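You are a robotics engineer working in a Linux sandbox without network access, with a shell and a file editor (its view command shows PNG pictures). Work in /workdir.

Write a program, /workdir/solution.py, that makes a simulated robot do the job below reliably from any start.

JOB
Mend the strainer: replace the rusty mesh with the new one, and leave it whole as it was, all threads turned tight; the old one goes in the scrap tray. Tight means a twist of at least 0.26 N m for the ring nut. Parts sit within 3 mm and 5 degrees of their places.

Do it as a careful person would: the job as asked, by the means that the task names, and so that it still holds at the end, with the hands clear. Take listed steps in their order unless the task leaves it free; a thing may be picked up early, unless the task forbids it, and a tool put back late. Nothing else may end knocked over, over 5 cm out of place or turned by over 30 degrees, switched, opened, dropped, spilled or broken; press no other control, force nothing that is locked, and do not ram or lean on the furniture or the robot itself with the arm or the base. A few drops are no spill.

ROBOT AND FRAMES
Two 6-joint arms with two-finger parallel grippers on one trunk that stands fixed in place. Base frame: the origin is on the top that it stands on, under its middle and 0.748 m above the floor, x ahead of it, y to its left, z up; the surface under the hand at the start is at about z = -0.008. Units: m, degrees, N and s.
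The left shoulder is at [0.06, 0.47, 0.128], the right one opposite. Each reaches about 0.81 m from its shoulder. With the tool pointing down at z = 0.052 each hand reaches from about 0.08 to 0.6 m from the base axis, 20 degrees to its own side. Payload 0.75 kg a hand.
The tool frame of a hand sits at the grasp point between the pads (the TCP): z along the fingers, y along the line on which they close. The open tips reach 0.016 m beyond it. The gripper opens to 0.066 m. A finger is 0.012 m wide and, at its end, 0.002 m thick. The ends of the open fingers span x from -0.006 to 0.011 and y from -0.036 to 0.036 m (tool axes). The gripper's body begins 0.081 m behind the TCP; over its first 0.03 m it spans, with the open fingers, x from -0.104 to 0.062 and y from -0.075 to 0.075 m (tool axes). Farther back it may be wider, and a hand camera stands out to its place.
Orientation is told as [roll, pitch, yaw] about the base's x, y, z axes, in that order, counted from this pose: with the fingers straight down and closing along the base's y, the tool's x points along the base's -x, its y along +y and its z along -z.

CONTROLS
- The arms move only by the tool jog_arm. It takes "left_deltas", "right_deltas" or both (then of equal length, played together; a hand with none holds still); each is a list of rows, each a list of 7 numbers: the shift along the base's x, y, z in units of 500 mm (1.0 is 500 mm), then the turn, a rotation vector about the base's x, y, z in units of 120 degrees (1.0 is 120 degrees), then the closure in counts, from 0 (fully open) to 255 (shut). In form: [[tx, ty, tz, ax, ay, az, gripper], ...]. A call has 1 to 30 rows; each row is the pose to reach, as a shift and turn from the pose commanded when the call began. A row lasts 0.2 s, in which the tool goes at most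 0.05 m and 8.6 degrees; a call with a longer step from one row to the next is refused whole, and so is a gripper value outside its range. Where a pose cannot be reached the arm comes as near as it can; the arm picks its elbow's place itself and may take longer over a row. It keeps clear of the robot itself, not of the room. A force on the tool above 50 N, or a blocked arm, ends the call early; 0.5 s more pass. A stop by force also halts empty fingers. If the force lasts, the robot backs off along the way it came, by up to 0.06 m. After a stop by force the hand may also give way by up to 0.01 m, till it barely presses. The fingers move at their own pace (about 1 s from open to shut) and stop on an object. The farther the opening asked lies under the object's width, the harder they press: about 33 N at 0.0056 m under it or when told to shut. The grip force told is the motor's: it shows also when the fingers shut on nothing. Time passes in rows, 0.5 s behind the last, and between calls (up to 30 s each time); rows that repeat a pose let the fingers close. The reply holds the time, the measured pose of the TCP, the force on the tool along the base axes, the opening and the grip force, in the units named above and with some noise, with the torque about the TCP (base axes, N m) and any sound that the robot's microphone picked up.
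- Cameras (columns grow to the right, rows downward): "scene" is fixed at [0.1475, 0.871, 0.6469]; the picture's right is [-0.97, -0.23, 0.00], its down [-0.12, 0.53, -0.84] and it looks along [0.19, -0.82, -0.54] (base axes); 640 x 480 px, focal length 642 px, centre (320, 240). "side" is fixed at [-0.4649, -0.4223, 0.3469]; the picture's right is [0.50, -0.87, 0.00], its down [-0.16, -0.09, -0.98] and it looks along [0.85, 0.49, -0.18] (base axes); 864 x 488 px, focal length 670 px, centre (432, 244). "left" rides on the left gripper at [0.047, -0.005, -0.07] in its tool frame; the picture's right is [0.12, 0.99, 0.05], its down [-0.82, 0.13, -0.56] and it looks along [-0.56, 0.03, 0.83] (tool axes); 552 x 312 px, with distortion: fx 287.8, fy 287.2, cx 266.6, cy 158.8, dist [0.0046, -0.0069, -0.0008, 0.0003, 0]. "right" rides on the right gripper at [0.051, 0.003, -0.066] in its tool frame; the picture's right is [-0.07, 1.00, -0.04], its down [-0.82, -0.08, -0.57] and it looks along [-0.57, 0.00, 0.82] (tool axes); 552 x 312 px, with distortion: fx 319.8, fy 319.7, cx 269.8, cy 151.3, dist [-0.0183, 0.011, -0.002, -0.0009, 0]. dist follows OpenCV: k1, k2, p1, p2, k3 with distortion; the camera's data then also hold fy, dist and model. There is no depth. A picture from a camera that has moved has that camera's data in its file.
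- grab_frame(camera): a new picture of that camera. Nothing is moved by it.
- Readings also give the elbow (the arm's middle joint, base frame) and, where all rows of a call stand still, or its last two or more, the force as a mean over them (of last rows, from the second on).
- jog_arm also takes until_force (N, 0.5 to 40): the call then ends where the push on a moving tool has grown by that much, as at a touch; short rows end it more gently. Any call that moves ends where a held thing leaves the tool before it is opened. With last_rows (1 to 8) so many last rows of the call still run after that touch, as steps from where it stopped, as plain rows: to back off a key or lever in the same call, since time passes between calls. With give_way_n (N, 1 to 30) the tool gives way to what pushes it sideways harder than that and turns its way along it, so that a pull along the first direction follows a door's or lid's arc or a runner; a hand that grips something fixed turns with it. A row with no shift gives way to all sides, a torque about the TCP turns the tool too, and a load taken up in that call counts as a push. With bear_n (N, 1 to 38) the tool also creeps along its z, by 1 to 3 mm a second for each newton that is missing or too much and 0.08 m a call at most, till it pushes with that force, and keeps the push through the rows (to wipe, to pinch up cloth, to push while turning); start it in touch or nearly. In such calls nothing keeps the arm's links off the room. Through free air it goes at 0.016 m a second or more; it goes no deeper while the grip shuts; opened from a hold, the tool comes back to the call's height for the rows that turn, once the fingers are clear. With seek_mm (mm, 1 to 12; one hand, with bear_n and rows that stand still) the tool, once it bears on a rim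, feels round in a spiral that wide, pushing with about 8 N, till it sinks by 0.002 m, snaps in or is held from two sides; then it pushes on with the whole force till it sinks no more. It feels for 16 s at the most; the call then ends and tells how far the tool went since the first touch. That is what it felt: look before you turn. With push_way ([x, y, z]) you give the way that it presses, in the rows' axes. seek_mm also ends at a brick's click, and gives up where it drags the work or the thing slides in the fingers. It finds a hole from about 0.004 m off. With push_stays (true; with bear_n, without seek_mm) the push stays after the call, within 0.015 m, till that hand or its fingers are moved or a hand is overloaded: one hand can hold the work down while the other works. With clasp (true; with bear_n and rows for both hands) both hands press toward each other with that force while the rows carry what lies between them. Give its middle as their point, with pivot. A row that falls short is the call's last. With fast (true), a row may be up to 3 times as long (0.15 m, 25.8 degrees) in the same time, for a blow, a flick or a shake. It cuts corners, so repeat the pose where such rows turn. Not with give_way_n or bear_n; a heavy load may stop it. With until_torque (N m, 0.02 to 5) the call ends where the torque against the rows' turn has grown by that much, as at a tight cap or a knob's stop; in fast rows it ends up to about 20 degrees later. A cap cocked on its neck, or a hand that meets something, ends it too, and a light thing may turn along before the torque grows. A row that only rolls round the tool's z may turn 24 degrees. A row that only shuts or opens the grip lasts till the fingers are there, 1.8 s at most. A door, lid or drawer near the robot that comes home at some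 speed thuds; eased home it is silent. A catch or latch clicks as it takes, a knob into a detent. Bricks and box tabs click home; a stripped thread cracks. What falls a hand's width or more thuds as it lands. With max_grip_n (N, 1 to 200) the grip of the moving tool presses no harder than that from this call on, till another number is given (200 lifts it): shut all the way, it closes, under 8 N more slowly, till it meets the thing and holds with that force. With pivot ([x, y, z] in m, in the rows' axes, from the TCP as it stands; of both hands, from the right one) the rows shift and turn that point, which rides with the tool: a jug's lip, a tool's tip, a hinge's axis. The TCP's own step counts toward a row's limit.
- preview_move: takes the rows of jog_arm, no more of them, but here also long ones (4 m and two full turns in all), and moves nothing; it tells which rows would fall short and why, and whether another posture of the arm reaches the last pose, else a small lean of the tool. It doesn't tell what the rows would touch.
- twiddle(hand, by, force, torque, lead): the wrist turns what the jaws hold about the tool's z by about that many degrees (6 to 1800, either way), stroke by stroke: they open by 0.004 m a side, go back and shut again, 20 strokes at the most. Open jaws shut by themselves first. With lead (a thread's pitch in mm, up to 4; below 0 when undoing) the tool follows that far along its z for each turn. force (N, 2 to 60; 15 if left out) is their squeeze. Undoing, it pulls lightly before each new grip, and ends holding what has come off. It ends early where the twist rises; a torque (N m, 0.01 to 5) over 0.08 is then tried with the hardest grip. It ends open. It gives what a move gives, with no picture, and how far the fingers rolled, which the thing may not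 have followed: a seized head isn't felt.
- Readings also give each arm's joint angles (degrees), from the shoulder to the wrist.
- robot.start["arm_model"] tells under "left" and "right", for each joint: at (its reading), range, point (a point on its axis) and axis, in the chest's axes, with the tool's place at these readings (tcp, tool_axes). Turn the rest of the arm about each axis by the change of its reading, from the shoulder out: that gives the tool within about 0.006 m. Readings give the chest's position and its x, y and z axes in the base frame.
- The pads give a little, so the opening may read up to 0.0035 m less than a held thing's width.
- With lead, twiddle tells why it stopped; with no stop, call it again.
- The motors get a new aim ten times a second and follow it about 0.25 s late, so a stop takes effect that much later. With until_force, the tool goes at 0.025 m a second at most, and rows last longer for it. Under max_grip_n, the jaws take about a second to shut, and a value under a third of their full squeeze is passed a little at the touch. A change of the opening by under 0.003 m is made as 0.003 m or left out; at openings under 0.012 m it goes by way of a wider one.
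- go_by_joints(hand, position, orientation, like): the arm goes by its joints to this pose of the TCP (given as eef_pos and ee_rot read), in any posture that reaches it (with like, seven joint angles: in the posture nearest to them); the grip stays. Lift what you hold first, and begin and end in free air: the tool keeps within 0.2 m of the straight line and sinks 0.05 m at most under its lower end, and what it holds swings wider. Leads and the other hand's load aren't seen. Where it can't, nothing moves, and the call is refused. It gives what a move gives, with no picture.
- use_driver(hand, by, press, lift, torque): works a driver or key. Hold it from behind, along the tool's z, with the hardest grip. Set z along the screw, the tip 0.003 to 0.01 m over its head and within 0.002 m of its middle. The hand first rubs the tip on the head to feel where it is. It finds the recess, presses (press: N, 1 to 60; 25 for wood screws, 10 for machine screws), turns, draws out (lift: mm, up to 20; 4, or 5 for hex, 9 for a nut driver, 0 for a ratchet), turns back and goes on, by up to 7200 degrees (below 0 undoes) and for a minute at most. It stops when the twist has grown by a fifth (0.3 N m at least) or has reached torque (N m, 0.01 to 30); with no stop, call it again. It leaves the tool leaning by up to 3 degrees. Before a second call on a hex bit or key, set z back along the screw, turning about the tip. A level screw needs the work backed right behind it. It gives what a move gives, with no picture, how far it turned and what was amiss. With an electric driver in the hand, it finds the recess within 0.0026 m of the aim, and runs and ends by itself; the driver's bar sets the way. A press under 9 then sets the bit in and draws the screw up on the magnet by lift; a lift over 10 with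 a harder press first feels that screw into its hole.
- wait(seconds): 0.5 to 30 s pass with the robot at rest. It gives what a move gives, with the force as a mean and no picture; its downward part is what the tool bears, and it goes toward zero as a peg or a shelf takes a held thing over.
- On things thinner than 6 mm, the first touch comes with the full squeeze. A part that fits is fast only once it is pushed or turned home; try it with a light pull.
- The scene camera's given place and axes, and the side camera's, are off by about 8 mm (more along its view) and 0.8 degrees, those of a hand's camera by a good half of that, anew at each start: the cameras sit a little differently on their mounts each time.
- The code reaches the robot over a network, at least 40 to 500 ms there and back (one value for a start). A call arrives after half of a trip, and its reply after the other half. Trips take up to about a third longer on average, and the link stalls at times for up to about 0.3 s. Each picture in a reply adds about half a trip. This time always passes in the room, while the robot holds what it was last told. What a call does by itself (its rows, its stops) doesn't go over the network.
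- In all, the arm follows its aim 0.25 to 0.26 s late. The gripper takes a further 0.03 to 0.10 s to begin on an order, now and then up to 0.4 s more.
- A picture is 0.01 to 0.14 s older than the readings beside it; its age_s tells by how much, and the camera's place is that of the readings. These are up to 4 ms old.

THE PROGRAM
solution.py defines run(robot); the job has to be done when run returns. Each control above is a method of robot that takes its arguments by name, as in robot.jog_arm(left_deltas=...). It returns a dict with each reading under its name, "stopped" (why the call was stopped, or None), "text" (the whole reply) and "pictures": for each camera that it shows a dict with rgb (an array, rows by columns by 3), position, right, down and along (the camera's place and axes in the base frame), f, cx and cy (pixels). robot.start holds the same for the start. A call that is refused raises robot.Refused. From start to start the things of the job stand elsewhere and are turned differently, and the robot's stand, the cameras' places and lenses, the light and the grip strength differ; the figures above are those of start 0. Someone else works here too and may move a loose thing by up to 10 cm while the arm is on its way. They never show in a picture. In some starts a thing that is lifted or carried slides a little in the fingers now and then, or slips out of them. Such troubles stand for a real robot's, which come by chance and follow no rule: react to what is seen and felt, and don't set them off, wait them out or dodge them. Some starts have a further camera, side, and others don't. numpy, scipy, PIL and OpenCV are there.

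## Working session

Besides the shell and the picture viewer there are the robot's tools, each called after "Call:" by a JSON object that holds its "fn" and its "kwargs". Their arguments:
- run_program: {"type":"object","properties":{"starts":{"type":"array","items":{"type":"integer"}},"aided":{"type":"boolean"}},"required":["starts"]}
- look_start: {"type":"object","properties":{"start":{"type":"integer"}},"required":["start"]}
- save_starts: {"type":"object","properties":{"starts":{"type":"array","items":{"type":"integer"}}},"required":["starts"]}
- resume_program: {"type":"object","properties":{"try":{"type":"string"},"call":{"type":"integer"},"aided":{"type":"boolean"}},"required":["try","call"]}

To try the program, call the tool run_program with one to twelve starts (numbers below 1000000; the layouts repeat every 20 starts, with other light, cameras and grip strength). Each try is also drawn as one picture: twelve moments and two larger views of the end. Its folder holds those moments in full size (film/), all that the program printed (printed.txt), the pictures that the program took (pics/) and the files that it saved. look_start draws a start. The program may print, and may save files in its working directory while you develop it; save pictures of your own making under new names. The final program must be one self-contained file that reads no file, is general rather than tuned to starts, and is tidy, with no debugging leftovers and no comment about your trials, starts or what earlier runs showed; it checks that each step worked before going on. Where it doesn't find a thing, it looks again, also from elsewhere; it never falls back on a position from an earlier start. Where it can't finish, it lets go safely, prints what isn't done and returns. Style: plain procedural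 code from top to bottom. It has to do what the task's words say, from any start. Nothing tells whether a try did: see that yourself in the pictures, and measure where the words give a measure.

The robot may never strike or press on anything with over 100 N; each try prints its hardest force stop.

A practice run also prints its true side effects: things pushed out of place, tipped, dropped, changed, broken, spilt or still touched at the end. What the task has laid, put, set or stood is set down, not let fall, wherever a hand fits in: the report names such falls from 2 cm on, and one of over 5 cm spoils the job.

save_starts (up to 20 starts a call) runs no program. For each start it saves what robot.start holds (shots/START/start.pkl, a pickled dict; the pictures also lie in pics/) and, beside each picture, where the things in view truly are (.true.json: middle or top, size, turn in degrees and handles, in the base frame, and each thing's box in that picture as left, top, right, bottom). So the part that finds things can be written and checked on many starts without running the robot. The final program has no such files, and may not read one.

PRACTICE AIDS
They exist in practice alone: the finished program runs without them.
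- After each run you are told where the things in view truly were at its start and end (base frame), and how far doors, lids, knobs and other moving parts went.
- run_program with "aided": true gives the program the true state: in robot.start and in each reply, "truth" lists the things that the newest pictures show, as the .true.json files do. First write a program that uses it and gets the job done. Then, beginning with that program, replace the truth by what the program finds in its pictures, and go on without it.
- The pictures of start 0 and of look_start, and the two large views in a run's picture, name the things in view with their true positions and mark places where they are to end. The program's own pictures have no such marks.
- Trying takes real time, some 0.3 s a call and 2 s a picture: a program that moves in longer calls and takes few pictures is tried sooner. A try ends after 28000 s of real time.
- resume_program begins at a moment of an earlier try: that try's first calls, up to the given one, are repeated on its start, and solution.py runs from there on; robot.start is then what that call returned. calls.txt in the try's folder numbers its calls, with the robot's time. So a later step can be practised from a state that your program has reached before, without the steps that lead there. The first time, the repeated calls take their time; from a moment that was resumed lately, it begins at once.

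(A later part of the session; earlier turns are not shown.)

```bash
cd /workdir && cat v3/d_room.py v3/e_find.py
```

```text
# ---------------------------------------------------------------- getting about

# The hand as boxes in the tool's axes: x from and to, half width beyond the half opening or in all, height over the TCP.
FINGER_BOXES = [(-12, 14, 12, -16), (-22, 20, 28, 5), (-30, 24, 38, 35)]
BODY_BOXES = [(25, 66, 25, 58), (-104, 62, 75, 81)]
MAST_RADIUS, MAST_FOOT_RADIUS, MAST_FOOT_HEIGHT = 22, 52, 100


def floor(hand):
    return S.head[hand][2] if hand in S.head else 0.0


def obstacles(hand, but=()):
    """What is known to stand about, as upright cylinders (place, radius, top)."""
    found = [(np.zeros(3), MAST_FOOT_RADIUS, MAST_FOOT_HEIGHT)]
    found += [(p, PARTS[name].radius, p[2] + PARTS[name].height) for name, p in S.loose.items() if name not in but]
    if S.tray is not None and "tray" not in but:
        found.append((S.tray, 70, S.tray[2] + 18))
    if S.head and "head" not in but:
        seer = hand if hand in S.head else next(iter(S.head))
        head, pipe = S.head[seer], about_z(S.heading[seer])[:, 0]
        top = max(foot + z for name, foot in S.stack.items() for _, _, z in SHAPES[name]["solids"])
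        found += [(head, 29, head[2] + top), *[(head + side * 48 * pipe, 20, head[2] + 42) for side in (-1, 1)]]
    return found


def clearance(p, yaw, gape, others):
    """The least gap between the hand and these obstacles."""
    boxes = [(x0, x1, half + gape / 2, z) for x0, x1, half, z in FINGER_BOXES] + BODY_BOXES
    gaps = [100.0]
    for spot, radius, top in [*others, (np.zeros(3), MAST_RADIUS, 1000)]:
        x, y, _ = (spot - p) @ posture(yaw)
        gaps += [max(np.hypot(max(x0 - x, x - x1, 0), max(abs(y) - half, 0)) - radius, p[2] + z - top) for x0, x1, half, z in boxes]
    return min(gaps)


def stance(hand, p, gape, tilt=0.0, but=()):
    """The tool axes that leave the hand most room at this place."""
    others = obstacles(hand, but)

    def merit(offset):
        yaw = outward(hand, p) + offset
        short = max(0, stretch(hand, p + 35 * UP, posture(yaw, tilt)) - WRIST_REACH + 10)
        return min(clearance(p, yaw, gape, others), 25) - 5 * short - abs(offset) / 30

    return posture(outward(hand, p) + max(range(-105, 106, 15), key=merit), tilt)


def tilt_for(hand, p):
    """The least tilt at which the hand reaches this place."""
    for tilt in range(0, 46, 2):
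        if stretch(hand, p, lean(hand, p).T @ posture(outward(hand, p), tilt)) < WRIST_REACH - 12:
            return tilt
    raise Trouble("the %s hand does not reach that far" % hand)


def drawn_in(hand, p, R):
    """This place, or the nearest one toward the shoulder that the hand reaches."""
    way = about_z(outward(hand, p))[:, 0]
    while stretch(hand, p, lean(hand, p).T @ R) > WRIST_REACH - 5:
        p = p - 3 * way
    return p


def held_pose(hand):
    p, R = place(hand), tool_axes(hand)
    return p + R @ S.held[hand].origin, R @ S.held[hand].axes


def hull(stack, origin, axes):
    """Points round the ends of a placed stack's solids."""
    rims = [rim(radius, foot + z, 16)[0] for name, foot in stack.items() for radius, *ends in SHAPES[name]["solids"] for z in ends]
    return np.vstack(rims) @ axes.T + origin


def safe_height(hand, a, b):
    """The height at which the hand and its load pass over all that stands between two places."""
    hang, held = 16.0, S.held[hand]
    if held:
        hang = max(hang, place(hand)[2] - hull(held.stack, *held_pose(hand))[:, 2].min())
    height, way = floor(hand) + PARTS["new mesh"].height + hang, (b - a)[:2]
    for spot, radius, top in obstacles(hand):
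        gap = norm((spot - a)[:2] - way * np.clip((spot - a)[:2] @ way / max(way @ way, 1e-6), 0, 1)) - radius
        if gap < 135:
            height = max(height, top + hang if gap < 70 else top - 55)
    return height + 16


def travel(hand, p, R):
    """Go to a pose over the top of everything."""
    p0, R0 = place(hand), tool_axes(hand)
    swing = wrap(yaw_of(R) - outward(hand, p)) - wrap(yaw_of(R0) - outward(hand, p0)) + outward(hand, p) - outward(hand, p0)
    if norm((p - p0)[:2]) > 15 or abs(swing) > 20:
        height = safe_height(hand, p0, p)
        a, b = [drawn_in(hand, np.r_[q[:2], max(height, q[2])], Q) for q, Q in ((p0, R0), (p, R))]
        if a[2] > p0[2] + 4:
            glide(hand, a, R0, 15)
        if abs(swing) > 150:
            between = posture(yaw_of(R0) + swing / 2)
            glide(hand, drawn_in(hand, (a + b) / 2, between), between)
        glide(hand, b, R)
        if norm(b - p) < 1:
            return
    glide(hand, p, R, 15)


def withdraw(hand):
    """Move the hand out of the other's way."""
    p = shoulder(hand) * [1, 0.7, 0] + [150, 0, 240]
    travel(hand, p, posture(outward(hand, p)))


# ---------------------------------------------------------------- finding things

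SEEN = 0.16


def lose(hand):
    """Note that the held part has left the fingers."""
    held, S.held[hand] = S.held[hand], None
    S.last_seen[held.name] = np.r_[place(hand)[:2], floor(hand)]


def watch(hand):
    """Take a picture; if the hand holds a part, note how that now sits and leave it out of the view."""
    view, held = look(hand), S.held[hand]
    if held:
        if opening(hand) < 5:
            raise Trouble("the %s has left the fingers" % held.name)
        guess = view.tcp + view.tool @ held.origin, view.tool @ held.axes
        pivot = -held.origin @ held.axes[:, 2]
        near, far = [track(view, held.stack, *guess, spread, pivot) for spread in ((1, 0.7, 1, 0.7, 1.5, 0.01), (4, 1, 5, 2, 9, 0.01))]
        fit = far if far.score > near.score + 0.04 else near
        held.origin, held.axes = view.tool.T @ (fit.origin - view.tcp), view.tool.T @ fit.axes
        shadow = np.zeros(view.hidden.shape, np.uint8)
        cv2.fillConvexPoly(shadow, cv2.convexHull(pixels_of(view, hull(held.stack, fit.origin, fit.axes)).astype(np.int32)), 1)
        view.hidden |= cv2.dilate(shadow, np.ones((9, 9))) > 0
    return view


def gaze(hand, spot, height, yaw=None):
    """Look at a spot from this far above it, past the fingers and what they hold."""
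    yaw = outward(hand, spot) if yaw is None else yaw
    back, side = 0.4 * height - 20, 0.42 * (height + 68) if S.held[hand] else 0
    p = max((spot + about_z(yaw) @ [-back, way * side, height] for way in (-1, 1)),
            key=lambda q: min(norm(q[:2]), 200) - stretch(hand, q) / 4)
    p[:2] *= max(1, 155 / norm(p[:2]))
    for _ in range(2):
        p[2] = max(p[2], safe_height(hand, p, p))
        p = drawn_in(hand, p, posture(yaw))
    travel(hand, p, posture(yaw))
    return watch(hand)


def search(hand, near, height, detect, what):
    """Look at a place, then from higher up all round it, until a picture shows the thing."""
    first = outward(hand, near) + 180
    spots = [near + about_z(first + angle)[:, 0] * radius
             for radius, count in ((0, 1), (100, 5), (190, 8)) for angle in np.arange(count) * 360 / count]
    for spot, above in [(near, height)] + [(spot, 235 - near[2]) for spot in spots if -30 < spot[0] < 450]:
        found = detect(gaze(hand, spot, above))
        if found is not None:
            return found
    raise Trouble("the %s is nowhere to be seen" % what)


def best_fit(view, stack, places, spread, pivot, accept=lambda fit: True):
    """The best of the scanned places that a close fit bears out, if any."""
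    places = sorted(places, key=lambda entry: -entry[0])[:8]
    fits = [track(view, stack, origin, axes, spread, pivot) for score, origin, axes in places if score > SEEN * 0.6]
    return max((fit for fit in fits if fit.score > SEEN and fit.seen > 0.6 and accept(fit)), key=lambda fit: fit.score, default=None)


def colour_share(view, name, fit):
    """How much of a placed part has the part's colour."""
    kind = PARTS[name]
    points = np.vstack([rim(0.6 * kind.radius, z * kind.height, 8)[0] for z in (0.3, 0.45, 0.6)])
    pixels = pixels_of(view, points @ fit.axes.T + fit.origin)
    return lookup(coloured(view, kind.colour), pixels).sum() / max(lookup(~view.hidden, pixels).sum(), 6)


def detect_part(view, name, near, reach):
    """A loose part near a place, standing or, if it is a mesh, lying."""
    kind, ground = PARTS[name], np.r_[near[:2], floor(view.hand)]

    def accept(fit):
        return colour_share(view, name, fit) > 0.6 and not any(norm((fit.origin - p)[:2]) < 20 for p in S.mirages)

    places = scan(view, kind.stack, ground, np.eye(3), reach)
    fits = [best_fit(view, kind.stack, places, (2, 2, 3, 1, 1, 0.01), kind.height / 2, accept)]
    if kind.shape == "mesh" and not (fits[0] and fits[0].score > 2 * SEEN):
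        poses = [about_z(yaw) @ turn([0, 90, 0]) for yaw in range(0, 180, 12)]
        places = [entry for axes in poses for entry in scan(view, kind.stack, ground + 8 * UP - 27 * axes[:, 2], axes, reach)]
        fits.append(best_fit(view, kind.stack, places, (4, 2, 2, 4, 1, 0.01), kind.height / 2, accept))
    return max(filter(None, fits), key=lambda fit: fit.score, default=None)


def find_part(hand, name):
    """Search for a loose part and make sure of it from close by."""
    S.loose.pop(name, None)
    S.mirages = []

    def detect(view):
        near = S.last_seen.get(name, view.tcp)
        fit = detect_part(view, name, near, 45) or detect_part(view, name, spots_at(view, [270, 110], floor(hand))[0], view.eye[2])
        if fit and view.tcp[2] - floor(hand) > PARTS[name].height + 100:
            middle = fit.origin + fit.axes[:, 2] * PARTS[name].height / 2
            distant, fit = fit, detect_part(gaze(hand, middle, 100), name, middle, 45)
            S.mirages += [] if fit else [distant.origin]
        return fit

    known = name in S.last_seen
    near = S.last_seen[name] if known else S.head[hand] + [-55, -70, 0]
    fit = search(hand, near, PARTS[name].height + 70 if known else 235, detect, name)
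    middle = fit.origin + fit.axes[:, 2] * PARTS[name].height / 2
    S.loose[name] = S.last_seen[name] = np.r_[middle[:2], floor(hand)]
    return fit


def follow(view, name, foot):
    """Refresh the place of a standing part from a picture in which it should be about where it was."""
    kind = PARTS[name]
    fit = track(view, kind.stack, foot, np.eye(3), (4, 4, 0.5 if name == "plug" else 2.5, 0.5, 0.5, 0.01), kind.height / 2)
    if fit.score < SEEN:
        raise Trouble("the %s is not where it was" % name)
    return fit.origin


def note_head(view, fit):
    """Take over the head's place and, as the head stands upright, the lean of the hand."""
    hand, level = view.hand, turn_onto(fit.axes[:, 2], UP)
    swing = about_z(outward(hand, view.tcp))
    S.lean[hand] = swing.T @ level @ swing @ S.lean[hand]
    S.head[hand] = view.tcp + level @ (fit.origin - view.tcp)
    S.heading[hand] = bearing(fit.axes[:, 0])
    view.tool, view.axes, view.eye = level @ view.tool, level @ view.axes, view.tcp + level @ (view.eye - view.tcp)


def sight_head(view, spread=(2.5, 2.5, 1.5, 0.3, 0.3, 2.5)):
    """Refresh the head's place from a picture in which it should be about where it was."""
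    fit = track(view, S.stack, S.head[view.hand], about_z(S.heading[view.hand]), spread, 60)
    if fit.score < SEEN:
        raise Trouble("the strainer is not where it was")
    note_head(view, fit)


def detect_head(view):
    """The strainer anywhere in a picture: by its knob, or else by its round parts."""
    hand = view.hand
    if "knob" in S.stack:
        _, _, sizes, middles = cv2.connectedComponentsWithStats(coloured(view, "red").astype(np.uint8))
        spots = spots_at(view, middles, floor(hand) + 146)
        areas = sizes[:, 4] * (((spots - view.eye) @ view.axes[:, 2]) / view.picture["f"]) ** 2
        feet, pivot, spread = spots[(areas > 800) & (areas < 4000) & (sizes[:, 4] > 400)] - 146 * UP, 146, (8, 8, 8, 3, 3, 5)
    else:
        round_parts = {name: foot for name, foot in S.stack.items() if name != "head"}
        places = sorted(scan(view, round_parts, S.head[hand], np.eye(3), 160), key=lambda entry: -entry[0])
        feet, pivot, spread = [origin for _, origin, _ in places[:3]], 60, (3, 3, 4, 1.5, 1.5, 5)
    fits = [track(view, S.stack, foot, about_z(heading), spread, pivot) for foot in feet[:4] for heading in range(-180, 0, 15)]
    return best_fit(view, S.stack, [(fit.score, fit.origin, fit.axes) for fit in fits], (3, 3, 3, 1, 1, 2), pivot)


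def find_head(hand):
    """Get a good look at the strainer, searching for it if need be."""
    def detect(view):
        fit = detect_head(view)
        if fit:
            note_head(view, fit)
        return fit

    for _ in range(3):
        if hand in S.head:
            view = gaze(hand, S.head[hand] + 60 * UP, 150 if "bowl" in S.stack else 115)
            fit = track(view, S.stack, S.head[hand], about_z(S.heading[hand]), (6, 6, 5, 1.3, 1.3, 5), 60)
            if fit.score > SEEN and fit.seen > 0.4:
                note_head(view, fit)
                sight_head(view)
                return view
        near = S.head.get(hand, next(iter(S.head.values()), np.array([210.0, 30, 0])))
        search(hand, near + 60 * UP, 180, detect, "strainer")
    raise Trouble("the strainer cannot be made out")


def gauge(view, shape):
    """How a part sits on the head: its fit, the height of its foot and its slant."""
    head, foot = S.head[view.hand], S.stack.get(shape, SEATS[shape])
    fit = track(view, {shape: 0}, head + foot * UP, np.eye(3), (0.3, 0.3, 3, 1, 1, 0.01), 5)
    return fit, fit.origin[2] - head[2], norm(turn_of(turn_onto(fit.axes[:, 2], UP)))


CELL, CELLS = 5.0, 141


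def cells_round(middle):
    """The cells of a level map round a place."""
    steps = (np.arange(CELLS) - CELLS // 2) * CELL
    return middle + np.stack([*np.meshgrid(steps, steps, indexing="ij"), np.zeros((CELLS, CELLS))], -1)


def detect_tray(view):
    """The middle of the tray's floor: a yellow patch of its size with the board round it."""
    cells = cells_round(np.r_[view.tcp[:2], floor(view.hand) + 12])
    pixels = pixels_of(view, cells)
    yellow, board, seen = [lookup(mask, pixels).astype(np.float32) for mask in (coloured(view, "yellow"), coloured(view, "board"), ~view.hidden)]
    radius = np.hypot(*np.mgrid[-19:20, -19:20]) * CELL
    disc, border = radius < 58, (radius > 76) & (radius < 95)
    score = cv2.filter2D(2 * yellow - seen, -1, disc / disc.sum())
    score *= cv2.filter2D(board - 0.3 * seen - yellow, -1, border / border.sum()) > 0
    best = np.unravel_index(score.argmax(), score.shape)
    return cells[best] - 8 * UP if score[best] > 0.55 else None


def find_tray(hand):
    near = S.head[hand] + [80, -170, 0] if S.tray is None else S.tray
    S.tray = search(hand, near, 220, detect_tray, "scrap tray")


def free_spot(hand, name, apart):
    """A bare place on the board for a part, at least this far from the head."""
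    head = S.head[hand]
    cells, free = cells_round(head), np.zeros((CELLS, CELLS), bool)
    p = np.r_[head[:2], max(head[2] + 210, safe_height(hand, head, head))]
    travel(hand, drawn_in(hand, p, DOWN), posture(outward(hand, head)))
    slacken(hand)
    for angle in (0, 50, 100, 150):
        roll(hand, -np.sign(outward(hand, head)) * angle - wrist(hand))
        view = watch(hand)
        free |= lookup(cv2.medianBlur(coloured(view, "board").astype(np.uint8), 5), pixels_of(view, cells)) > 0
    roll(hand, -outward(hand, head) - wrist(hand))
    room = cv2.distanceTransform(free.astype(np.uint8), cv2.DIST_L2, 5) * CELL
    for spot, radius, _ in obstacles(hand):
        room = np.minimum(room, np.linalg.norm((cells - spot)[..., :2], axis=2) - radius)
    away, out = [np.linalg.norm((cells - spot)[..., :2], axis=2) for spot in (head, shoulder(hand))]
    merit = np.where((away > apart) & (out > 260) & (out < 535), np.minimum(room, 70) - away / 15, -np.inf)
    best = np.unravel_index(merit.argmax(), merit.shape)
    if room[best] < PARTS[name].radius + 12:
        raise Trouble("there is no room to put the %s down" % name)
    return cells[best]
```

```bash
cd /workdir && cat v3/f_handle.py v3/g_job.py
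```

```text
# ---------------------------------------------------------------- handling parts

def upright(hand, spot, R):
    """The tool pose near these axes at which the held part stands on a spot; with none, the TCP is there."""
    held = S.held[hand]
    if not held:
        return spot, R
    R = turn_onto(R @ held.axes[:, 2], UP) @ R
    return spot - R @ held.origin, R


def seize(hand, name, origin, axes):
    """Shut the fingers on a part that has this pose."""
    kind = PARTS[name]
    slacken(hand)
    p, R = place(hand), tool_axes(hand)
    if abs(grip(hand, 0) - kind.width) > 4:
        raise Trouble("the fingers missed the %s" % name)
    S.held[hand] = types.SimpleNamespace(name=name, stack=dict(kind.carried), origin=R.T @ (origin - p) * [1, 0, 1], axes=R.T @ axes)
    S.loose.pop(name, None)


def release(hand):
    """Let the held part go and rise clear of it."""
    kind = PARTS[S.held[hand].name]
    slacken(hand)
    p, R, top = place(hand), tool_axes(hand), hull(S.held[hand].stack, *held_pose(hand))[:, 2].max()
    S.held[hand] = None
    grip(hand, kind.gape)
    glide(hand, np.r_[p[:2], top + 30], R, 10)


def close_in(hand, name, foot, R):
    """The last step before a grip: the plug's short handle is found by touching the disc under it."""
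    if name == "plug":
        grip(hand, 20)
        if not feel(hand, foot + 18 * UP, R, 6):
            raise Trouble("the fingers did not meet the plug")


def take(hand, name, tilt=0.0):
    """Pick up a loose part."""
    kind = PARTS[name]
    grip(hand, WIDE)
    fit = find_part(hand, name)
    if fit.axes[2, 2] < 0.5:
        raise Trouble("the %s lies" % name)
    foot = fit.origin
    R = stance(hand, foot + kind.hold * UP, kind.gape, tilt, but=[name])
    travel(hand, foot + (kind.height + 35) * UP, R)
    for height, across in ((kind.height + 25, 2), (kind.height + 12, 1.2), (kind.hold, 0.8)):
        foot = follow(watch(hand), name, foot)
        settle(hand, foot + height * UP, R, across)
        if height > kind.height + 20:
            grip(hand, kind.gape)
    foot = follow(watch(hand), name, foot)
    settle(hand, foot + kind.hold * UP, R, 1.2, 2.5)
    close_in(hand, name, foot, R)
    seize(hand, name, foot, np.eye(3))
    watch(hand)
    glide(hand, place(hand) + 30 * UP, R, 10)
    watch(hand)


def put_down(hand, spot):
    """Stand the held part on a spot."""
    name = S.held[hand].name
    kind = PARTS[name]
    R = stance(hand, spot + kind.hold * UP, kind.gape, but=["tray"])
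    travel(hand, *upright(hand, spot + 35 * UP, R))
    watch(hand)
    glide(hand, *upright(hand, spot + 12 * UP, R), 10)
    if not feel(hand, *upright(hand, spot - 20 * UP, R), 6):
        raise Trouble("the %s found no footing" % name)
    S.loose[name] = S.last_seen[name] = held_pose(hand)[0]
    release(hand)


def head_stance(hand, height, gape):
    """Tool axes for work on the head, with its pipes to either side of the picture where the reach allows."""
    p = S.head[hand] + height * UP
    tilt = tilt_for(hand, p)
    offset = wrap(S.heading[hand] + 90 - outward(hand, p), 180)
    return posture(outward(hand, p) + (0 if tilt else offset), tilt)


def hover(hand, height, R, across=0.7):
    """Bring the held part's foot, or else the TCP, onto the head's axis at this height."""
    for _ in range(4):
        settle(hand, *upright(hand, S.head[hand] + height * UP, R), across)
        view = watch(hand)
        sight_head(view)
        miss = upright(hand, S.head[hand] + height * UP, R)[0] - place(hand)
        if norm(miss[:2]) < across + 0.2 and abs(miss[2]) < 2.5:
            break
    return view


def come_over(hand, height, R):
    travel(hand, *upright(hand, S.head[hand] + height * UP, R))
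    sight_head(watch(hand), (5, 5, 4, 1, 1, 4))
    hover(hand, height, R, 1.5)


def lift_off(hand, name, rest):
    """Draw the uppermost part off the head, which leaves this stack."""
    kind = PARTS[name]
    foot = S.stack[kind.shape]
    grip(hand, WIDE)
    find_head(hand)
    R = head_stance(hand, foot + kind.hold + kind.draw, kind.gape)
    come_over(hand, foot + kind.height + 28, R)
    grip(hand, kind.gape)
    hover(hand, foot + kind.hold, R, 0.9)
    close_in(hand, name, S.head[hand] + foot * UP, R)
    seize(hand, name, S.head[hand] + foot * UP, np.eye(3))
    p = place(hand)
    stuck = feel(hand, p + 14 * UP, R, 25, 3)
    view = watch(hand)
    rise = place(hand)[2] - p[2]
    stayed, came = [track(view, {"head": 0}, S.head[hand] + z * UP, about_z(S.heading[hand]), (2, 2, 1.5, 1, 1, 3)) for z in (0, rise)]
    print("lift", name, stuck, rise, stayed.score, came.score, stayed.origin - S.head[hand], came.origin - S.head[hand])  # DBG
    if stuck or max(stayed, came, key=lambda fit: fit.score).origin[2] > S.head[hand][2] + 0.6 * rise:
        feel(hand, p - 3 * UP, R, 6)
        release(hand)
        raise Trouble("the %s does not come off" % name)
    S.stack = stack_of(*rest)
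    glide(hand, p + kind.draw * UP, R, 6)


def seat(hand, name, result):
    """Lower the held part onto the head and push it home, which gives this stack."""
    kind = PARTS[name]
    home = SEATS[kind.shape]
    find_head(hand)
    R = head_stance(hand, home + kind.hold + kind.draw, kind.gape)
    come_over(hand, home + kind.draw, R)
    for height in kind.stops:
        if held_pose(hand)[0][2] > S.head[hand][2] + home + height + 25:
            if feel(hand, *upright(hand, S.head[hand] + (home + height + 4) * UP, R), 7, 5):
                raise Trouble("the %s caught on the way down" % name)
        hover(hand, home + height, R, 0.6)
    for _ in range(3):
        feel(hand, *upright(hand, S.head[hand] + (home - 8) * UP, R), 8)
        sight_head(watch(hand))
        short = held_pose(hand)[0][2] - S.head[hand][2] - home
        print("seat", name, held_pose(hand)[0] - S.head[hand], short)  # DBG
        if short < kind.bite:
            break
        hover(hand, home + kind.stops[-1], R, 0.5)
    else:
        raise Trouble("the %s does not go in" % name)
    if kind.push:
        feel(hand, place(hand) - 15 * UP, tool_axes(hand), kind.push)
    release(hand)
    S.stack = stack_of(*result)


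# ---------------------------------------------------------------- the ring nut

PITCH, RING_WIDTH, RING_HOLD, RING_LOOSE, STROKE = 2.0, 55, 29, 53.0, 150


def grip_ring(hand, start):
    """Take hold of the ring nut with the wrist rolled to this angle."""
    R = posture(yaw_of(tool_axes(hand)))
    hover(hand, S.stack["ring"] + RING_HOLD, R, 0.9)
    slacken(hand)
    roll(hand, start - wrist(hand))
    if abs(grip(hand, 0) - RING_WIDTH) > 4:
        raise Trouble("the fingers missed the ring nut")


def bear_down(hand, force):
    """Press on the ring nut, so that the head does not turn on the board."""
    for _ in range(10):
        if support(hand) > force - 2:
            return
        nudge(hand, -min(5, (force - support(hand)) / 2))
    raise Trouble("the fingers slide down the ring nut")


def turn_ring(hand, angle, step, force):
    """One part of a stroke: the hand follows the thread and keeps its push."""
    rise = min(angle / 360 * PITCH, RING_LOOSE - S.stack["ring"])
    S.stack["ring"] = max(S.stack["ring"] + rise, SEATS["ring"])
    roll(hand, angle, step, rise + np.clip((support(hand) - force) / 3, -2, 2))


def leave_ring(hand):
    slacken(hand)
    grip(hand, WIDE)


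def over_ring(hand):
    grip(hand, WIDE)
    find_head(hand)
    R = head_stance(hand, 175, WIDE)
    come_over(hand, 175, R)
    hover(hand, 115, R, 1.2)


def unscrew(hand):
    take_turn(hand)
    over_ring(hand)
    for stroke in range(5):
        grip_ring(hand, -STROKE)
        if stroke == 0:
            bear_down(hand, 18)
            for _ in range(5):
                turn_ring(hand, 8, 2, 18)
            slacken(hand)
        while wrist(hand) < STROKE - 5:
            turn_ring(hand, min(100, STROKE - wrist(hand)), 20, 1)
        leave_ring(hand)


def screw(hand):
    take_turn(hand)
    over_ring(hand)
    idle = []
    for _ in range(8):
        grip_ring(hand, STROKE)
        bear_down(hand, 12)
        while wrist(hand) > -STROKE:
            load = twist(hand) - np.median(idle or [0])
            near = S.stack["ring"] < SEATS["ring"] + 1.2
            step = 3 if load > 0.12 else 10 if near else min(45, wrist(hand) + STROKE + 5)
            turn_ring(hand, -step, 5 if near else 15, 20 if load > 0.12 else 12)
            if not near:
                idle.append(twist(hand))
            if twist(hand) - np.median(idle or [0]) > 0.43:
                nudge(hand, rows=4)
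                if twist(hand) > 0.36:
                    leave_ring(hand)
                    return
        leave_ring(hand)
    raise Trouble("the ring nut does not get tight")


# ---------------------------------------------------------------- the job

def begin(robot):
    S.robot, S.reply = robot, robot.start
    S.arm = {hand: arm_model(robot.start, hand) for hand in HANDS}
    S.lean = {hand: np.eye(3) for hand in HANDS}
    S.closure, S.held = dict.fromkeys(HANDS, 0), dict.fromkeys(HANDS)
    S.aim = {hand: forward(hand, read_joints(hand) + 0.67 * SAG)[:2] for hand in HANDS}
    S.strain = {hand: np.zeros(6) for hand in HANDS}
    S.white = {hand: white_of(robot.start["pictures"][hand]) for hand in HANDS}
    S.mount, S.told_mount, S.head, S.heading, S.loose, S.last_seen = {}, {}, {}, {}, {}, {}
    S.stack = stack_of("ring", "bowl", "knob")
    S.tray, S.mirages, S.at_work = None, [], set(HANDS)
    for hand in HANDS:
        calibrate(hand, robot.start["pictures"][hand])


def take_turn(hand):
    """Give this hand the work place to itself."""
    for other in S.at_work - {hand}:
        withdraw(other)
    S.at_work = {hand}


def survey(hand):
    take_turn(hand)
    find_head(hand)
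    if hand == "right":
        find_part(hand, "new mesh")
        find_tray(hand)


def set_aside(hand, name, apart, rest):
    take_turn(hand)
    spot = free_spot(hand, name, apart)
    if PARTS[name].shape in S.stack:
        lift_off(hand, name, rest)
    if S.held[hand]:
        put_down(hand, spot)


def draw_plug():
    take_turn("left")
    lift_off("left", "plug", ("neck", "post"))
    S.held["left"].stack["mesh"] = SEATS["mesh"] - SEATS["plug"]


def pull_apart():
    """The left hand holds the plug out sideways and the right one pulls the old mesh off it."""
    ready = {"left": np.array([230.0, 150, 215]), "right": np.array([220.0, -200, 215])}
    facing = {"left": turn([-90, 0, 0]) @ DOWN, "right": turn([90, 0, 0]) @ DOWN}
    S.at_work = set(HANDS)
    grip("right", WIDE)
    for hand in HANDS:
        travel(hand, ready[hand], DOWN)
    try:
        glide("left", [190, 55, 215], facing["left"])
        glide("right", [175, -95, 215], facing["right"])
        watch("left")
        origin, axes = held_pose("left")
        stack = {"mesh": 0, "plug": SEATS["plug"] - SEATS["mesh"]}
        view = watch("right")
        places = scan(view, stack, origin - stack["plug"] * axes[:, 2], axes, 50, axes[:, :2])
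        fit = best_fit(view, stack, places, (2, 2, 10, 5, 5, 0.01), 0)
        if not fit:
            raise Trouble("the old mesh is not seen on the plug")
        for depth in (-25, -8, 5, 15):
            way = fit.axes[:, 2]
            R = turn_onto(facing["right"][:, 2], way) @ facing["right"]
            settle("right", fit.origin + depth * way, R, 1.5, 1.5)
            fit = track(watch("right"), stack, fit.origin, fit.axes, (2, 2, 3, 2, 2, 0.01))
            print("apart", depth, fit.score, tool_axes("right").T @ (fit.origin - place("right")))  # DBG
        slacken("left")
        seize("right", "old mesh", fit.origin + PARTS["old mesh"].height * fit.axes[:, 2], fit.axes @ DOWN)
        glide("right", place("right") - 45 * way, R, 3)
        del S.held["left"].stack["mesh"]
    finally:
        for hand in HANDS[::-1]:
            glide(hand, ready[hand], DOWN)
    for hand in HANDS:
        watch(hand)


def scrap():
    take_turn("right")
    find_tray("right")
    put_down("right", S.tray)


def fit_part(hand, name, result):
    take_turn(hand)
    kind = PARTS[name]
    if not S.held[hand]:
        take(hand, name, tilt_for(hand, S.head[hand] + (SEATS[kind.shape] + kind.hold + kind.draw) * UP))
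    seat(hand, name, result)
    if name == "bowl":
        S.stack["ring"] = RING_LOOSE


def recover():
    S.reply = S.robot.wait(seconds=1.5)
    for hand in S.at_work:
        slacken(hand)
        if S.held[hand] and opening(hand) < 5:
            lose(hand)
        if not S.held[hand]:
            grip(hand, WIDE)
        p = place(hand)
        glide(hand, drawn_in(hand, np.r_[p[:2], max(p[2], safe_height(hand, p, p))], tool_axes(hand)), tool_axes(hand), 10)


def attempt(step, *arguments):
    for tries_left in (2, 1, 0):
        try:
            return step(*arguments)
        except (Trouble, S.robot.Refused) as trouble:
            print("Trouble: %s." % trouble)
            if not tries_left:
                raise
            recover()


def run(robot):
    begin(robot)
    attempt(survey, "right")
    attempt(survey, "left")
    worker = min(HANDS, key=lambda hand: stretch(hand, S.head[hand]))
    steps = [
        (set_aside, worker, "knob", 135, ("ring", "bowl")),
        (unscrew, worker),
        (set_aside, worker, "bowl", 115, ("neck", "mesh", "plug")),
        (draw_plug,),
        (pull_apart,),
        (scrap,),
        (fit_part, "right", "new mesh", ("neck", "mesh")),
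        (fit_part, "left", "plug", ("neck", "mesh", "plug")),
        (fit_part, worker, "bowl", ("ring", "bowl")),
        (screw, worker),
        (fit_part, worker, "knob", ("ring", "bowl", "knob")),
    ]
    for step in steps:
        attempt(*step)
    take_turn(None)
```

```bash
cd /workdir && cat v3/dbg.py v3/pre.py xp/kon.py tr.py see.py; ls runs | tail -40; ls xp
```

```text
import pickle, copy, sys, zlib, base64, traceback
np.set_printoptions(suppress=True, precision=1, linewidth=200)
LOG, MOVES, STEPS, TRUTH, CALLS = [], [], [], {}, [0]
def _who():
    f, o = sys._getframe(2), []
    while f and f.f_code.co_name not in ('attempt', 'run'):
        if not f.f_code.co_name.startswith(('_', '<')): o.append(f.f_code.co_name)
        f = f.f_back
    return '/'.join(o[::-1])
def _state(): return copy.deepcopy({k: x for k, x in vars(S).items() if k not in ('robot', 'reply')})
def _reply(): return {k: x for k, x in S.reply.items() if k not in ('pictures', 'truth', 'arm_model')}
def _truth(r):
    for t in r.get('truth') or []: TRUTH[t['name']] = dict(t, t=r.get('t'))
def look(hand):
    r = S.robot.grab_frame(camera=hand); _truth(r)
    v = make_view(hand, r['pictures'][hand], opening(hand))
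    pic = dict(v.picture); pic['rgb'] = cv2.imencode('.jpg', pic['rgb'], [cv2.IMWRITE_JPEG_QUALITY, 97, cv2.IMWRITE_JPEG_SAMPLING_FACTOR, cv2.IMWRITE_JPEG_SAMPLING_FACTOR_444])[1]
    LOG.append(dict(hand=hand, picture=pic, width=opening(hand), truth=r.get('truth'), reply=_reply(), tag=_who(), state=_state(), fits=[], move=len(MOVES)))
    v.log = LOG[-1]
    return v
_track = track
def track(view, stack, origin, axes, spread, pivot=0.0):
    f = _track(view, stack, origin, axes, spread, pivot)
    if hasattr(view, 'log'): view.log['fits'].append(dict(by=_who().split('/')[-1], stack=dict(stack), guess=origin, origin=f.origin, axes=f.axes, score=f.score, seen=f.seen, eye=view.eye, cam=view.axes))
    return f
_play = play
def play(hand, poses):
    q0, l0, a0 = read_joints(hand), lead(hand), S.aim[hand][0]
    try: _play(hand, poses)
    finally:
        MOVES.append(dict(hand=hand, q0=q0, l0=l0, q1=read_joints(hand), l1=lead(hand), n=len(poses), t=S.reply['t'], F=S.reply[hand + '_contact_force'], T=S.reply[hand + '_ft_torque'], tw=twist(hand), by=_who(), w=opening(hand), heard=S.reply.get('heard'), stopped=S.reply['stopped'], p=place(hand), R=tool_axes(hand), head=S.head.get(hand), aim=S.aim[hand][0], foot=held_pose(hand)[0] if S.held[hand] else None))
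        if S.reply['stopped'] or S.reply.get('heard'): print('   !!', S.reply['t'], hand, _who(), S.reply['stopped'], S.reply.get('heard'))
_attempt = attempt
def attempt(step, *arguments):
    STEPS.append(dict(state=_state(), reply=_reply(), look=len(LOG), move=len(MOVES), name=step.__name__, args=arguments))
    if RESUME and len(STEPS) <= RESUME[0]: return
    if len(STEPS) > STOP: raise SystemError('stop')
    print('#%d' % (len(STEPS) - 1), step.__name__, *arguments[:2], 't', S.reply['t'], 'L', len(LOG), 'M', len(MOVES))
    return _attempt(step, *arguments)
_begin = begin
def begin(robot):
    if RESUME: vars(S).update(pickle.loads(zlib.decompress(base64.b64decode(RESUME[1])))); S.robot = robot
    else: _begin(robot)
_run = run
_print = print
OUT = []
def print(*a): OUT.append(' '.join('%.2f' % x if isinstance(x, float) else str(x) for x in a))
def run(robot):
    try: _run(robot)
    except Exception: OUT.append('END ' + traceback.format_exc()[-500:])
    finally:
        for n, x in (('log', LOG), ('moves', MOVES), ('steps', STEPS)): pickle.dump(x, open(n + '.pkl', 'wb'))
        open('out.txt', 'w').write('\n'.join(OUT) + '\n')
        _print('\n'.join(o[:300] for o in OUT if o.startswith(('Trouble', 'END', 'Not done'))), 'steps', len(STEPS), 't', S.reply['t'], 'L', len(LOG), 'M', len(MOVES))
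import sys,glob,json,pickle,copy,os
sys.path.insert(0,'/workdir')
for _f in sorted(glob.glob('/workdir/v3/[a-z]_*.py')): exec(compile(open(_f).read(),_f,'exec'))
from mont import mont
np.set_printoptions(suppress=True,linewidth=200,precision=1)
def load(run,what='log'): return pickle.load(open(glob.glob('/workdir/runs/%s/%s.pkl'%(run.replace(':','_start'),what))[0],'rb'))
def picture(l):
    p=dict(l['picture'])
    if p['rgb'].ndim<3: p['rgb']=cv2.imdecode(p['rgb'],1)
    return p
def restore(l):
    vars(S).update(copy.deepcopy(l['state'])); S.reply=l['reply']; return make_view(l['hand'],picture(l),l['width'])
def big(rgb,s): return cv2.resize(rgb,None,fx=s,fy=s,interpolation=cv2.INTER_CUBIC)
def draw(im,uv,col,s,r=1):
    for u in np.reshape(uv,(-1,2)):
        if np.isfinite(u).all() and abs(u).max()<3000: cv2.circle(im,tuple(np.round(((u+.5)*s-.5)*8).astype(int)),int(8*r),col,-1,cv2.LINE_AA,3)
def label(im,t,y=14): cv2.putText(im,str(t),(3,y),0,.45,(255,0,255),1,cv2.LINE_AA); return im
def shown(l,s=1,fits=True):
    v=restore(l); im=big(v.picture['rgb'],s); best={}
    for f in l.get('fits',[]) if fits else []:
        k=tuple(f['stack'])
        if k not in best or f['score']>best[k]['score']: best[k]=f
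    for j,(f,c) in enumerate(zip(best.values(),((0,255,0),(0,255,255),(255,255,0),(255,0,0)))):
        v.eye,v.axes=f['eye'],f['cam']; draw(im,outline(v,f['stack'],f['origin'],f['axes'])[1],c,s,.8); label(im,'%s %.2f'%('+'.join(f['stack']),f['score']),30+14*j)
    return im

def yaws(hand):
    look(hand); r,h,b=[TRUTH[n] for n in ('ring nut','strainer head','drain knob')]
    return 'r%d h%d k%d'%(wrap(r['yaw']-h['yaw']),h['yaw'],wrap(b['yaw']-h['yaw']))
def grip_ring(hand,start):
    slacken(hand); roll(hand,start-wrist(hand))
    R=posture(yaw_of(tool_axes(hand))); hover(hand,86,R,0.9)
    feel(hand,S.head[hand]+70*UP,R,5,1.5); z=(place(hand)-S.head[hand]); F=support(hand)
    print('touch',z,F,'w',grip(hand,0),'F',support(hand),yaws(hand))
def leave_ring(hand):
    slacken(hand); grip(hand,WIDE); glide(hand,place(hand)+8*UP,tool_axes(hand))
def _run(robot):
    begin(robot)
    attempt(survey,'left'); hand='left' if S.head['left'][1]>10 else 'right'
    take_turn(hand); find_head(hand); R=head_stance(hand,180,WIDE); come_over(hand,180,R); hover(hand,120,R,1.2); hover(hand,92,R,1.2)
    grip_ring(hand,-100); bear_down(hand,16); o=[]
    for k in range(5): roll(hand,8,2,np.clip((support(hand)-16)/3,-2,2)); o.append('%.2f/%.0f/%.1f'%(twist(hand),support(hand),opening(hand)))
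    print('undo',*o,yaws(hand)); slacken(hand); roll(hand,60); print(twist(hand),opening(hand),yaws(hand)); leave_ring(hand)
    grip_ring(hand,100); bear_down(hand,12); o=[]; hi=0
    for k in range(40):
        roll(hand,-(3 if twist(hand)>.3 else 8),4,np.clip((support(hand)-12)/3,-2,2)); o.append('%.0f:%.2f/%.0f/%.1f'%(wrist(hand),twist(hand),support(hand),opening(hand))+(' '+yaws(hand) if twist(hand)>.3 or k%5==0 else ''))
        hi+=twist(hand)>.4
        if twist(hand)>.62 or opening(hand)<50 or hi>7 or wrist(hand)<-140: break
    print('tighten',*o); leave_ring(hand); print(yaws(hand))
"""tr.py RUN:START m0 m1 : moves and looks"""
exec(open('/workdir/v3/pre.py').read())
L=load(sys.argv[1]); M=load(sys.argv[1],'moves'); a,b=int(sys.argv[2]),int(sys.argv[3]); names=sys.argv[4].split(',') if len(sys.argv)>4 else []
f1=lambda v:','.join('%.1f'%x for x in v); f0=lambda v:','.join('%.0f'%x for x in v)
last=None
for i in range(a,min(b,len(M)+1)):
    for j,l in enumerate(L):
        if l['move']==i:
            best={}
            for f in l['fits']:
                k=tuple(f['stack'])
                if k not in best or f['score']>best[k]['score']: best[k]=f
            print('\n  L%d'%j,*['%s %.2f d%s a%s;'%(k[0],f['score'],f1(f['origin']-f['guess']),f1(f['axes'][:2,2]*57)) for k,f in best.items()],*['T:%s %s z%.0f y%.0f t%d'%(t['name'][-4:],f0(np.array(t['centre'][:2])*1000),t['foot_top_z'][0]*1000,t['yaw'],t['tilt']) for t in l['truth'] or [] if any(n in t['name'] for n in names)],end=''); last=None
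    if i==len(M): break
    m=M[i]; h=m['head'] if m['head'] is not None else 0; by='/'.join(m['by'].split('/')[-3:])
    if by==last and ('creep' in by): print(' | %s/%.0f'%(f1((m['p'] if m['foot'] is None else m['foot'])-h),m['F'][2]),m['heard'] or '',end='')
    elif by==last and 'turn_ring' in by: print(' | %.0f %.1f F%.0f T%.2f'%(m['q1'][5],(m['p']-h)[2],m['F'][2],m['tw']),m['heard'] or '',end='')
    else: print('\n%d'%i,m['hand'][0],by,f1(m['p']-h),'y%.0f'%yaw_of(m['R']),'F',f0(m['F']),'w%.1f'%m['w'],'' if m['foot'] is None else 'foot '+f1(m['foot']-h),m['heard'] or '',m['stopped'] or '',end='')
    last=by
print()
"""see.py RUN:START i,j,a-b [scale] [cols] [raw]"""
exec(open('/workdir/v3/pre.py').read())
L=load(sys.argv[1]); idx=[]
for x in sys.argv[2].split(','):
    if '-' in x[1:]: a,b=x.split('-'); idx+=range(int(a),min(int(b)+1,len(L)))
    else: idx.append(int(x)%len(L))
s=float(sys.argv[3]) if len(sys.argv)>3 else 1; cols=int(sys.argv[4]) if len(sys.argv)>4 else 3
if os.path.exists('/tmp/m.png'): os.remove('/tmp/m.png')
mont([label(shown(L[i],s,len(sys.argv)<6),'%d %s %s'%(i,L[i]['hand'][0],L[i]['tag'][-50:])) for i in idx],min(cols,len(idx)))
009_start1
009_start2
010_start0
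010_start1
010_start2
011_start0
011_start3
011_start4
012_start0
013_start0
014_start0
015_start0
016_start0
017_start0
018_start0
019_start0
020_start0
021_start41
021_start42
021_start43
021_start46
021_start48
021_start49
021_start52
021_start53
021_start54
021_start55
021_start56
021_start59
022_start0
022_start14
022_start3
023_start0
023_start11
023_start14
023_start3
023_start6
024_start0
025_start0
025_start4
fine.py
kon.py
noise.py
```

View /workdir/start0/pics/000_scene.png

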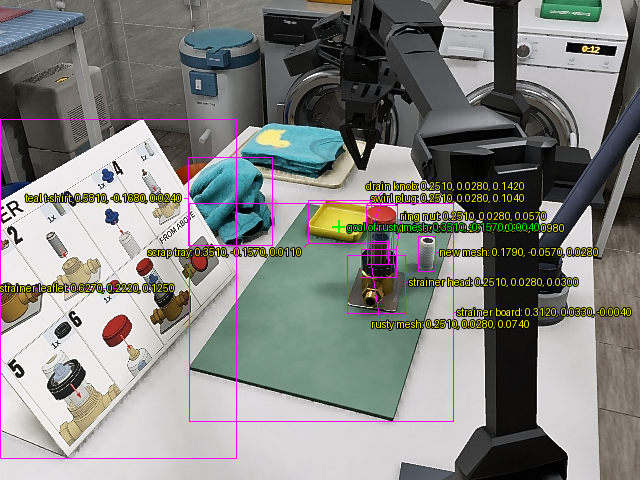

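View /workdir/start0/pics/000_side.png

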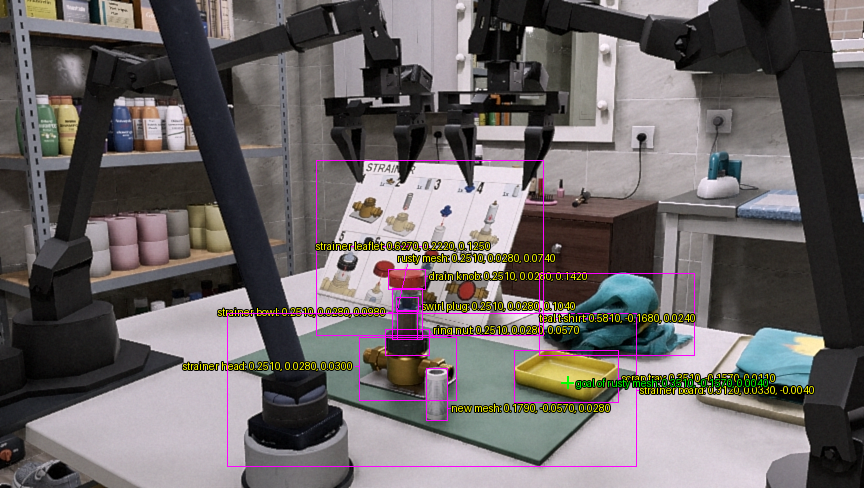

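```bash
cd /workdir && for d in runs/023_* runs/024_*; do echo $d; cut -c1-900 $d/out.txt; done; cat runs/022_start0/out.txt
```

```text
runs/023_start0
#0 survey left t 0.00 L 0 M 0
touch [ 0.1  0.4 76.3] 7.50 w 54.20 F 13.50 r0 h-91 k0
undo -0.07/15/54.2 -0.14/16/54.2 -0.22/16/54.2 -0.29/16/54.2 -0.23/14/54.2 r39 h-91 k29
-0.02 54.20 r99 h-91 k29
touch [ 0.4  0.5 76.3] 6.00 w 55.80 F 5.40 r99 h-91 k30
tighten 92:0.16/19/55.8 r91 h-91 k24 84:0.24/14/55.8 76:0.26/14/55.8 68:0.25/6/55.8 60:0.22/11/55.8 52:0.17/15/55.8 r52 h-91 k-10 44:0.22/11/55.8 36:0.23/14/55.8 28:0.24/14/55.8 20:0.14/7/55.8 12:0.18/8/55.8 r12 h-91 k-45 4:0.29/15/55.8 -4:0.25/16/55.5 -11:0.53/16/55.2 r-8 h-91 k-57 -14:0.55/15/54.6 r-8 h-91 k-57 -17:0.62/13/54.2 r-8 h-91 k-57
r-8 h-91 k-57
runs/023_start11
#0 survey left t 0.00 L 0 M 0
touch [ 0.2 -0.4 77.4] 8.90 w 55.90 F 11.50 r0 h-88 k-1
undo -0.13/17/55.9 -0.10/11/55.9 -0.10/16/55.9 -0.09/18/55.9 -0.07/16/55.9 r39 h-88 k0
-0.01 55.90 r98 h-88 k0
touch [ 0.2  0.9 77.3] 10.90 w 54.60 F 11.00 r98 h-88 k0
tighten 90:0.16/8/54.6 r90 h-88 k-8 83:0.18/8/54.6 75:0.12/18/54.6 67:0.19/8/54.6 59:0.13/10/54.4 51:0.17/13/54.4 r50 h-88 k-47 43:0.20/16/54.4 35:0.18/9/54.4 27:0.18/16/54.4 19:0.16/14/54.4 11:0.10/12/54.4 r10 h-88 k-85 4:0.24/17/54.4 -5:0.13/7/54.2 -13:0.08/12/54.2 -21:0.15/14/54.2 -29:0.19/15/54.2 r-29 h-88 k-99 -36:0.19/14/54.2 -45:0.21/14/54.2 -53:0.18/14/54.2 -61:0.17/12/54.2 -69:0.20/8/54.2 r-70 h-88 k-114 -77:0.27/14/54.2 -84:0.53/13/54.2 r-85 h-88 k-118 -87:0.66/10/54.2 r-86 h-89 k-119
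r-86 h-89 k-119
runs/023_start14
#0 survey left t 0.00 L 0 M 0
touch [ 1.5  0.7 76.2] 11.50 w 55.90 F 11.80 r0 h-100 k0
undo -0.34/13/55.9 -0.01/16/55.9 -0.02/14/55.9 -0.11/15/55.9 -0.03/12/55.9 r40 h-100 k9
-0.00 55.90 r99 h-100 k8
touch [-0.6  0.1 76.3] 6.20 w 54.40 F 6.20 r99 h-100 k8
tighten 91:0.13/12/54.4 r91 h-100 k1 83:0.16/15/54.4 75:0.12/12/54.4 67:0.14/10/54.4 59:0.16/17/54.4 52:0.24/14/54.4 r51 h-100 k-38 44:0.24/12/54.4 36:0.23/12/54.4 27:0.18/9/54.4 19:0.15/7/54.4 11:0.16/14/54.4 r11 h-100 k-76 3:0.15/12/54.0 -5:0.17/15/54.0 -13:0.13/14/54.0 -21:0.09/12/54.0 -29:0.05/9/54.0 r-30 h-100 k-114 -37:0.11/9/54.0 -45:0.12/12/54.0 -54:0.10/12/54.0 -61:0.16/11/54.0 -69:0.22/14/54.0 r-70 h-100 k-148 -77:0.27/9/54.0 -84:0.53/16/54.0 r-84 h-100 k-155 -86:0.66/10/54.0 r-87 h-100 k-157
r-87 h-100 k-157
runs/023_start3
#0 survey left t 0.00 L 0 M 0
touch [-1.1 -1.5 76.4] 10.00 w 54.20 F 11.60 r0 h-91 k0
undo -0.24/18/54.2 -0.17/12/54.2 -0.15/20/54.2 -0.30/18/54.2 -0.40/16/54.2 r37 h-89 k32
-0.02 54.20 r93 h-86 k32
touch [ 0.3 -0.3 76.3] 7.50 w 55.90 F 14.00 r92 h-86 k32
tighten 91:0.23/2/55.9 r86 h-86 k28 83:0.30/7/55.9 r78 h-86 k21 80:0.33/10/55.9 r75 h-86 k18 77:0.27/9/55.9 69:0.25/12/55.9 61:0.28/13/55.9 r56 h-86 k4 53:0.36/18/55.9 r48 h-86 k-1 50:0.29/14/55.9 43:0.32/15/55.9 r37 h-86 k-12 39:0.24/5/55.9 32:0.45/10/55.9 r26 h-86 k-22 28:0.24/8/55.9 20:0.29/11/55.9 13:0.38/12/55.9 r8 h-87 k-35 9:0.25/9/55.9 2:0.37/15/55.9 r-3 h-87 k-45 -2:0.25/14/55.9 -10:0.28/15/55.6 -19:0.03/10/55.6 -27:0.03/12/55.6 -35:0.01/11/55.6 r-36 h-90 k-52 -43:0.03/11/55.6 -51:0.03/11/55.6 -58:0.08/12/55.6 -66:0.20/12/55.6 -74:0.29/12/55.6 r-75 h-90 k-63 -81:0.58/16/55.6 r-82 h-90 k-66 -83:0.69/13/55.6 r-84 h-90 k-69
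r-84 h-90 k-68
runs/023_start6
#0 survey left t 0.00 L 0 M 0
touch [ 0.5 -0.3 77.4] 13.80 w 56.00 F 15.70 r0 h-76 k0
undo -0.12/14/56.0 -0.18/15/56.0 -0.14/13/56.0 -0.08/14/56.0 -0.16/17/56.0 r39 h-76 k26
-0.07 56.00 r98 h-76 k55
touch [ 0.5 -0.4 76.7] 8.60 w 55.20 F 11.90 r98 h-76 k55
tighten 92:0.13/7/55.2 r91 h-76 k49 84:0.24/17/55.2 76:0.25/12/55.2 68:0.21/13/55.2 59:0.21/13/54.8 52:0.21/10/54.8 r51 h-76 k11 44:0.24/10/54.8 36:0.16/13/54.8 28:0.19/12/54.8 20:0.25/14/54.8 12:0.22/14/54.8 r11 h-76 k-28 4:0.28/12/54.8 -4:0.20/13/54.8 -12:0.24/13/54.8 -20:0.19/12/54.8 -28:0.19/9/54.4 r-29 h-77 k-53 -36:0.24/12/54.4 -44:0.22/11/54.4 -52:0.29/16/54.4 -60:0.32/9/54.4 r-60 h-77 k-68 -63:0.35/8/54.4 r-64 h-77 k-71 -66:0.38/12/54.4 r-66 h-77 k-73 -69:0.38/12/54.4 r-69 h-77 k-76 -72:0.40/13/54.4 r-72 h-77 k-79 -75:0.44/12/54.4 r-75 h-77 k-82 -78:0.42/13/54.4 r-77 h-78 k-84 -80:0.55/14/54.4 r-80 h-78 k-86 -83:0.63/10/54.4 r-82 h-78 k-89
r-83 h-78 k-89
runs/024_start0

#0 survey right t 0.00 L 0 M 0
#1 survey left t 17.40 L 5 M 6
#2 set_aside left knob t 26.00 L 7 M 9
   !! 70.70 left set_aside/lift_off/feel/creep None pop
lift knob False 16.10 0.25 0.09 [-0.7  0.2 -0.2] [-3.8  4.8 17.3]
#3 unscrew left t 97.00 L 19 M 55
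#4 set_aside left bowl t 230.80 L 33 M 133
lift bowl False 14.40 0.29 0.11 [ 0.2  0.2 -0.5] [-3.6  3.8 14.6]
#5 draw_plug t 309.90 L 43 M 178
lift plug False 15.20 0.28 0.11 [-0.  -0.2 -0.3] [-4.6  4.  16.5]
#6 pull_apart t 355.40 L 50 M 209
apart -25 0.33 [-1.5 -1.8 20.5]
apart -8 0.33 [-1.5 -0.3  8.8]
apart 5 0.34 [-1.7  3.5 -4.4]
apart 15 0.33 [  1.4   0.3 -15.9]
#7 scrap t 403.70 L 58 M 231
#8 fit_part right new mesh t 425.70 L 60 M 243
seat new mesh [-0.7  0.5 48.1] 2.06
#9 fit_part left plug t 484.90 L 73 M 280
seat plug [-0.1 -1.  97. ] 3.98
#10 fit_part left bowl t 550.20 L 81 M 325
seat bowl [ 0.6  0.5 50.7] 0.67
#11 screw left t 652.80 L 98 M 395
#12 fit_part left knob t 791.60 L 107 M 488
   !! 854.30 left fit_part/seat/feel/creep None snap
seat knob [ -0.   -0.4 133.5] -0.52
```

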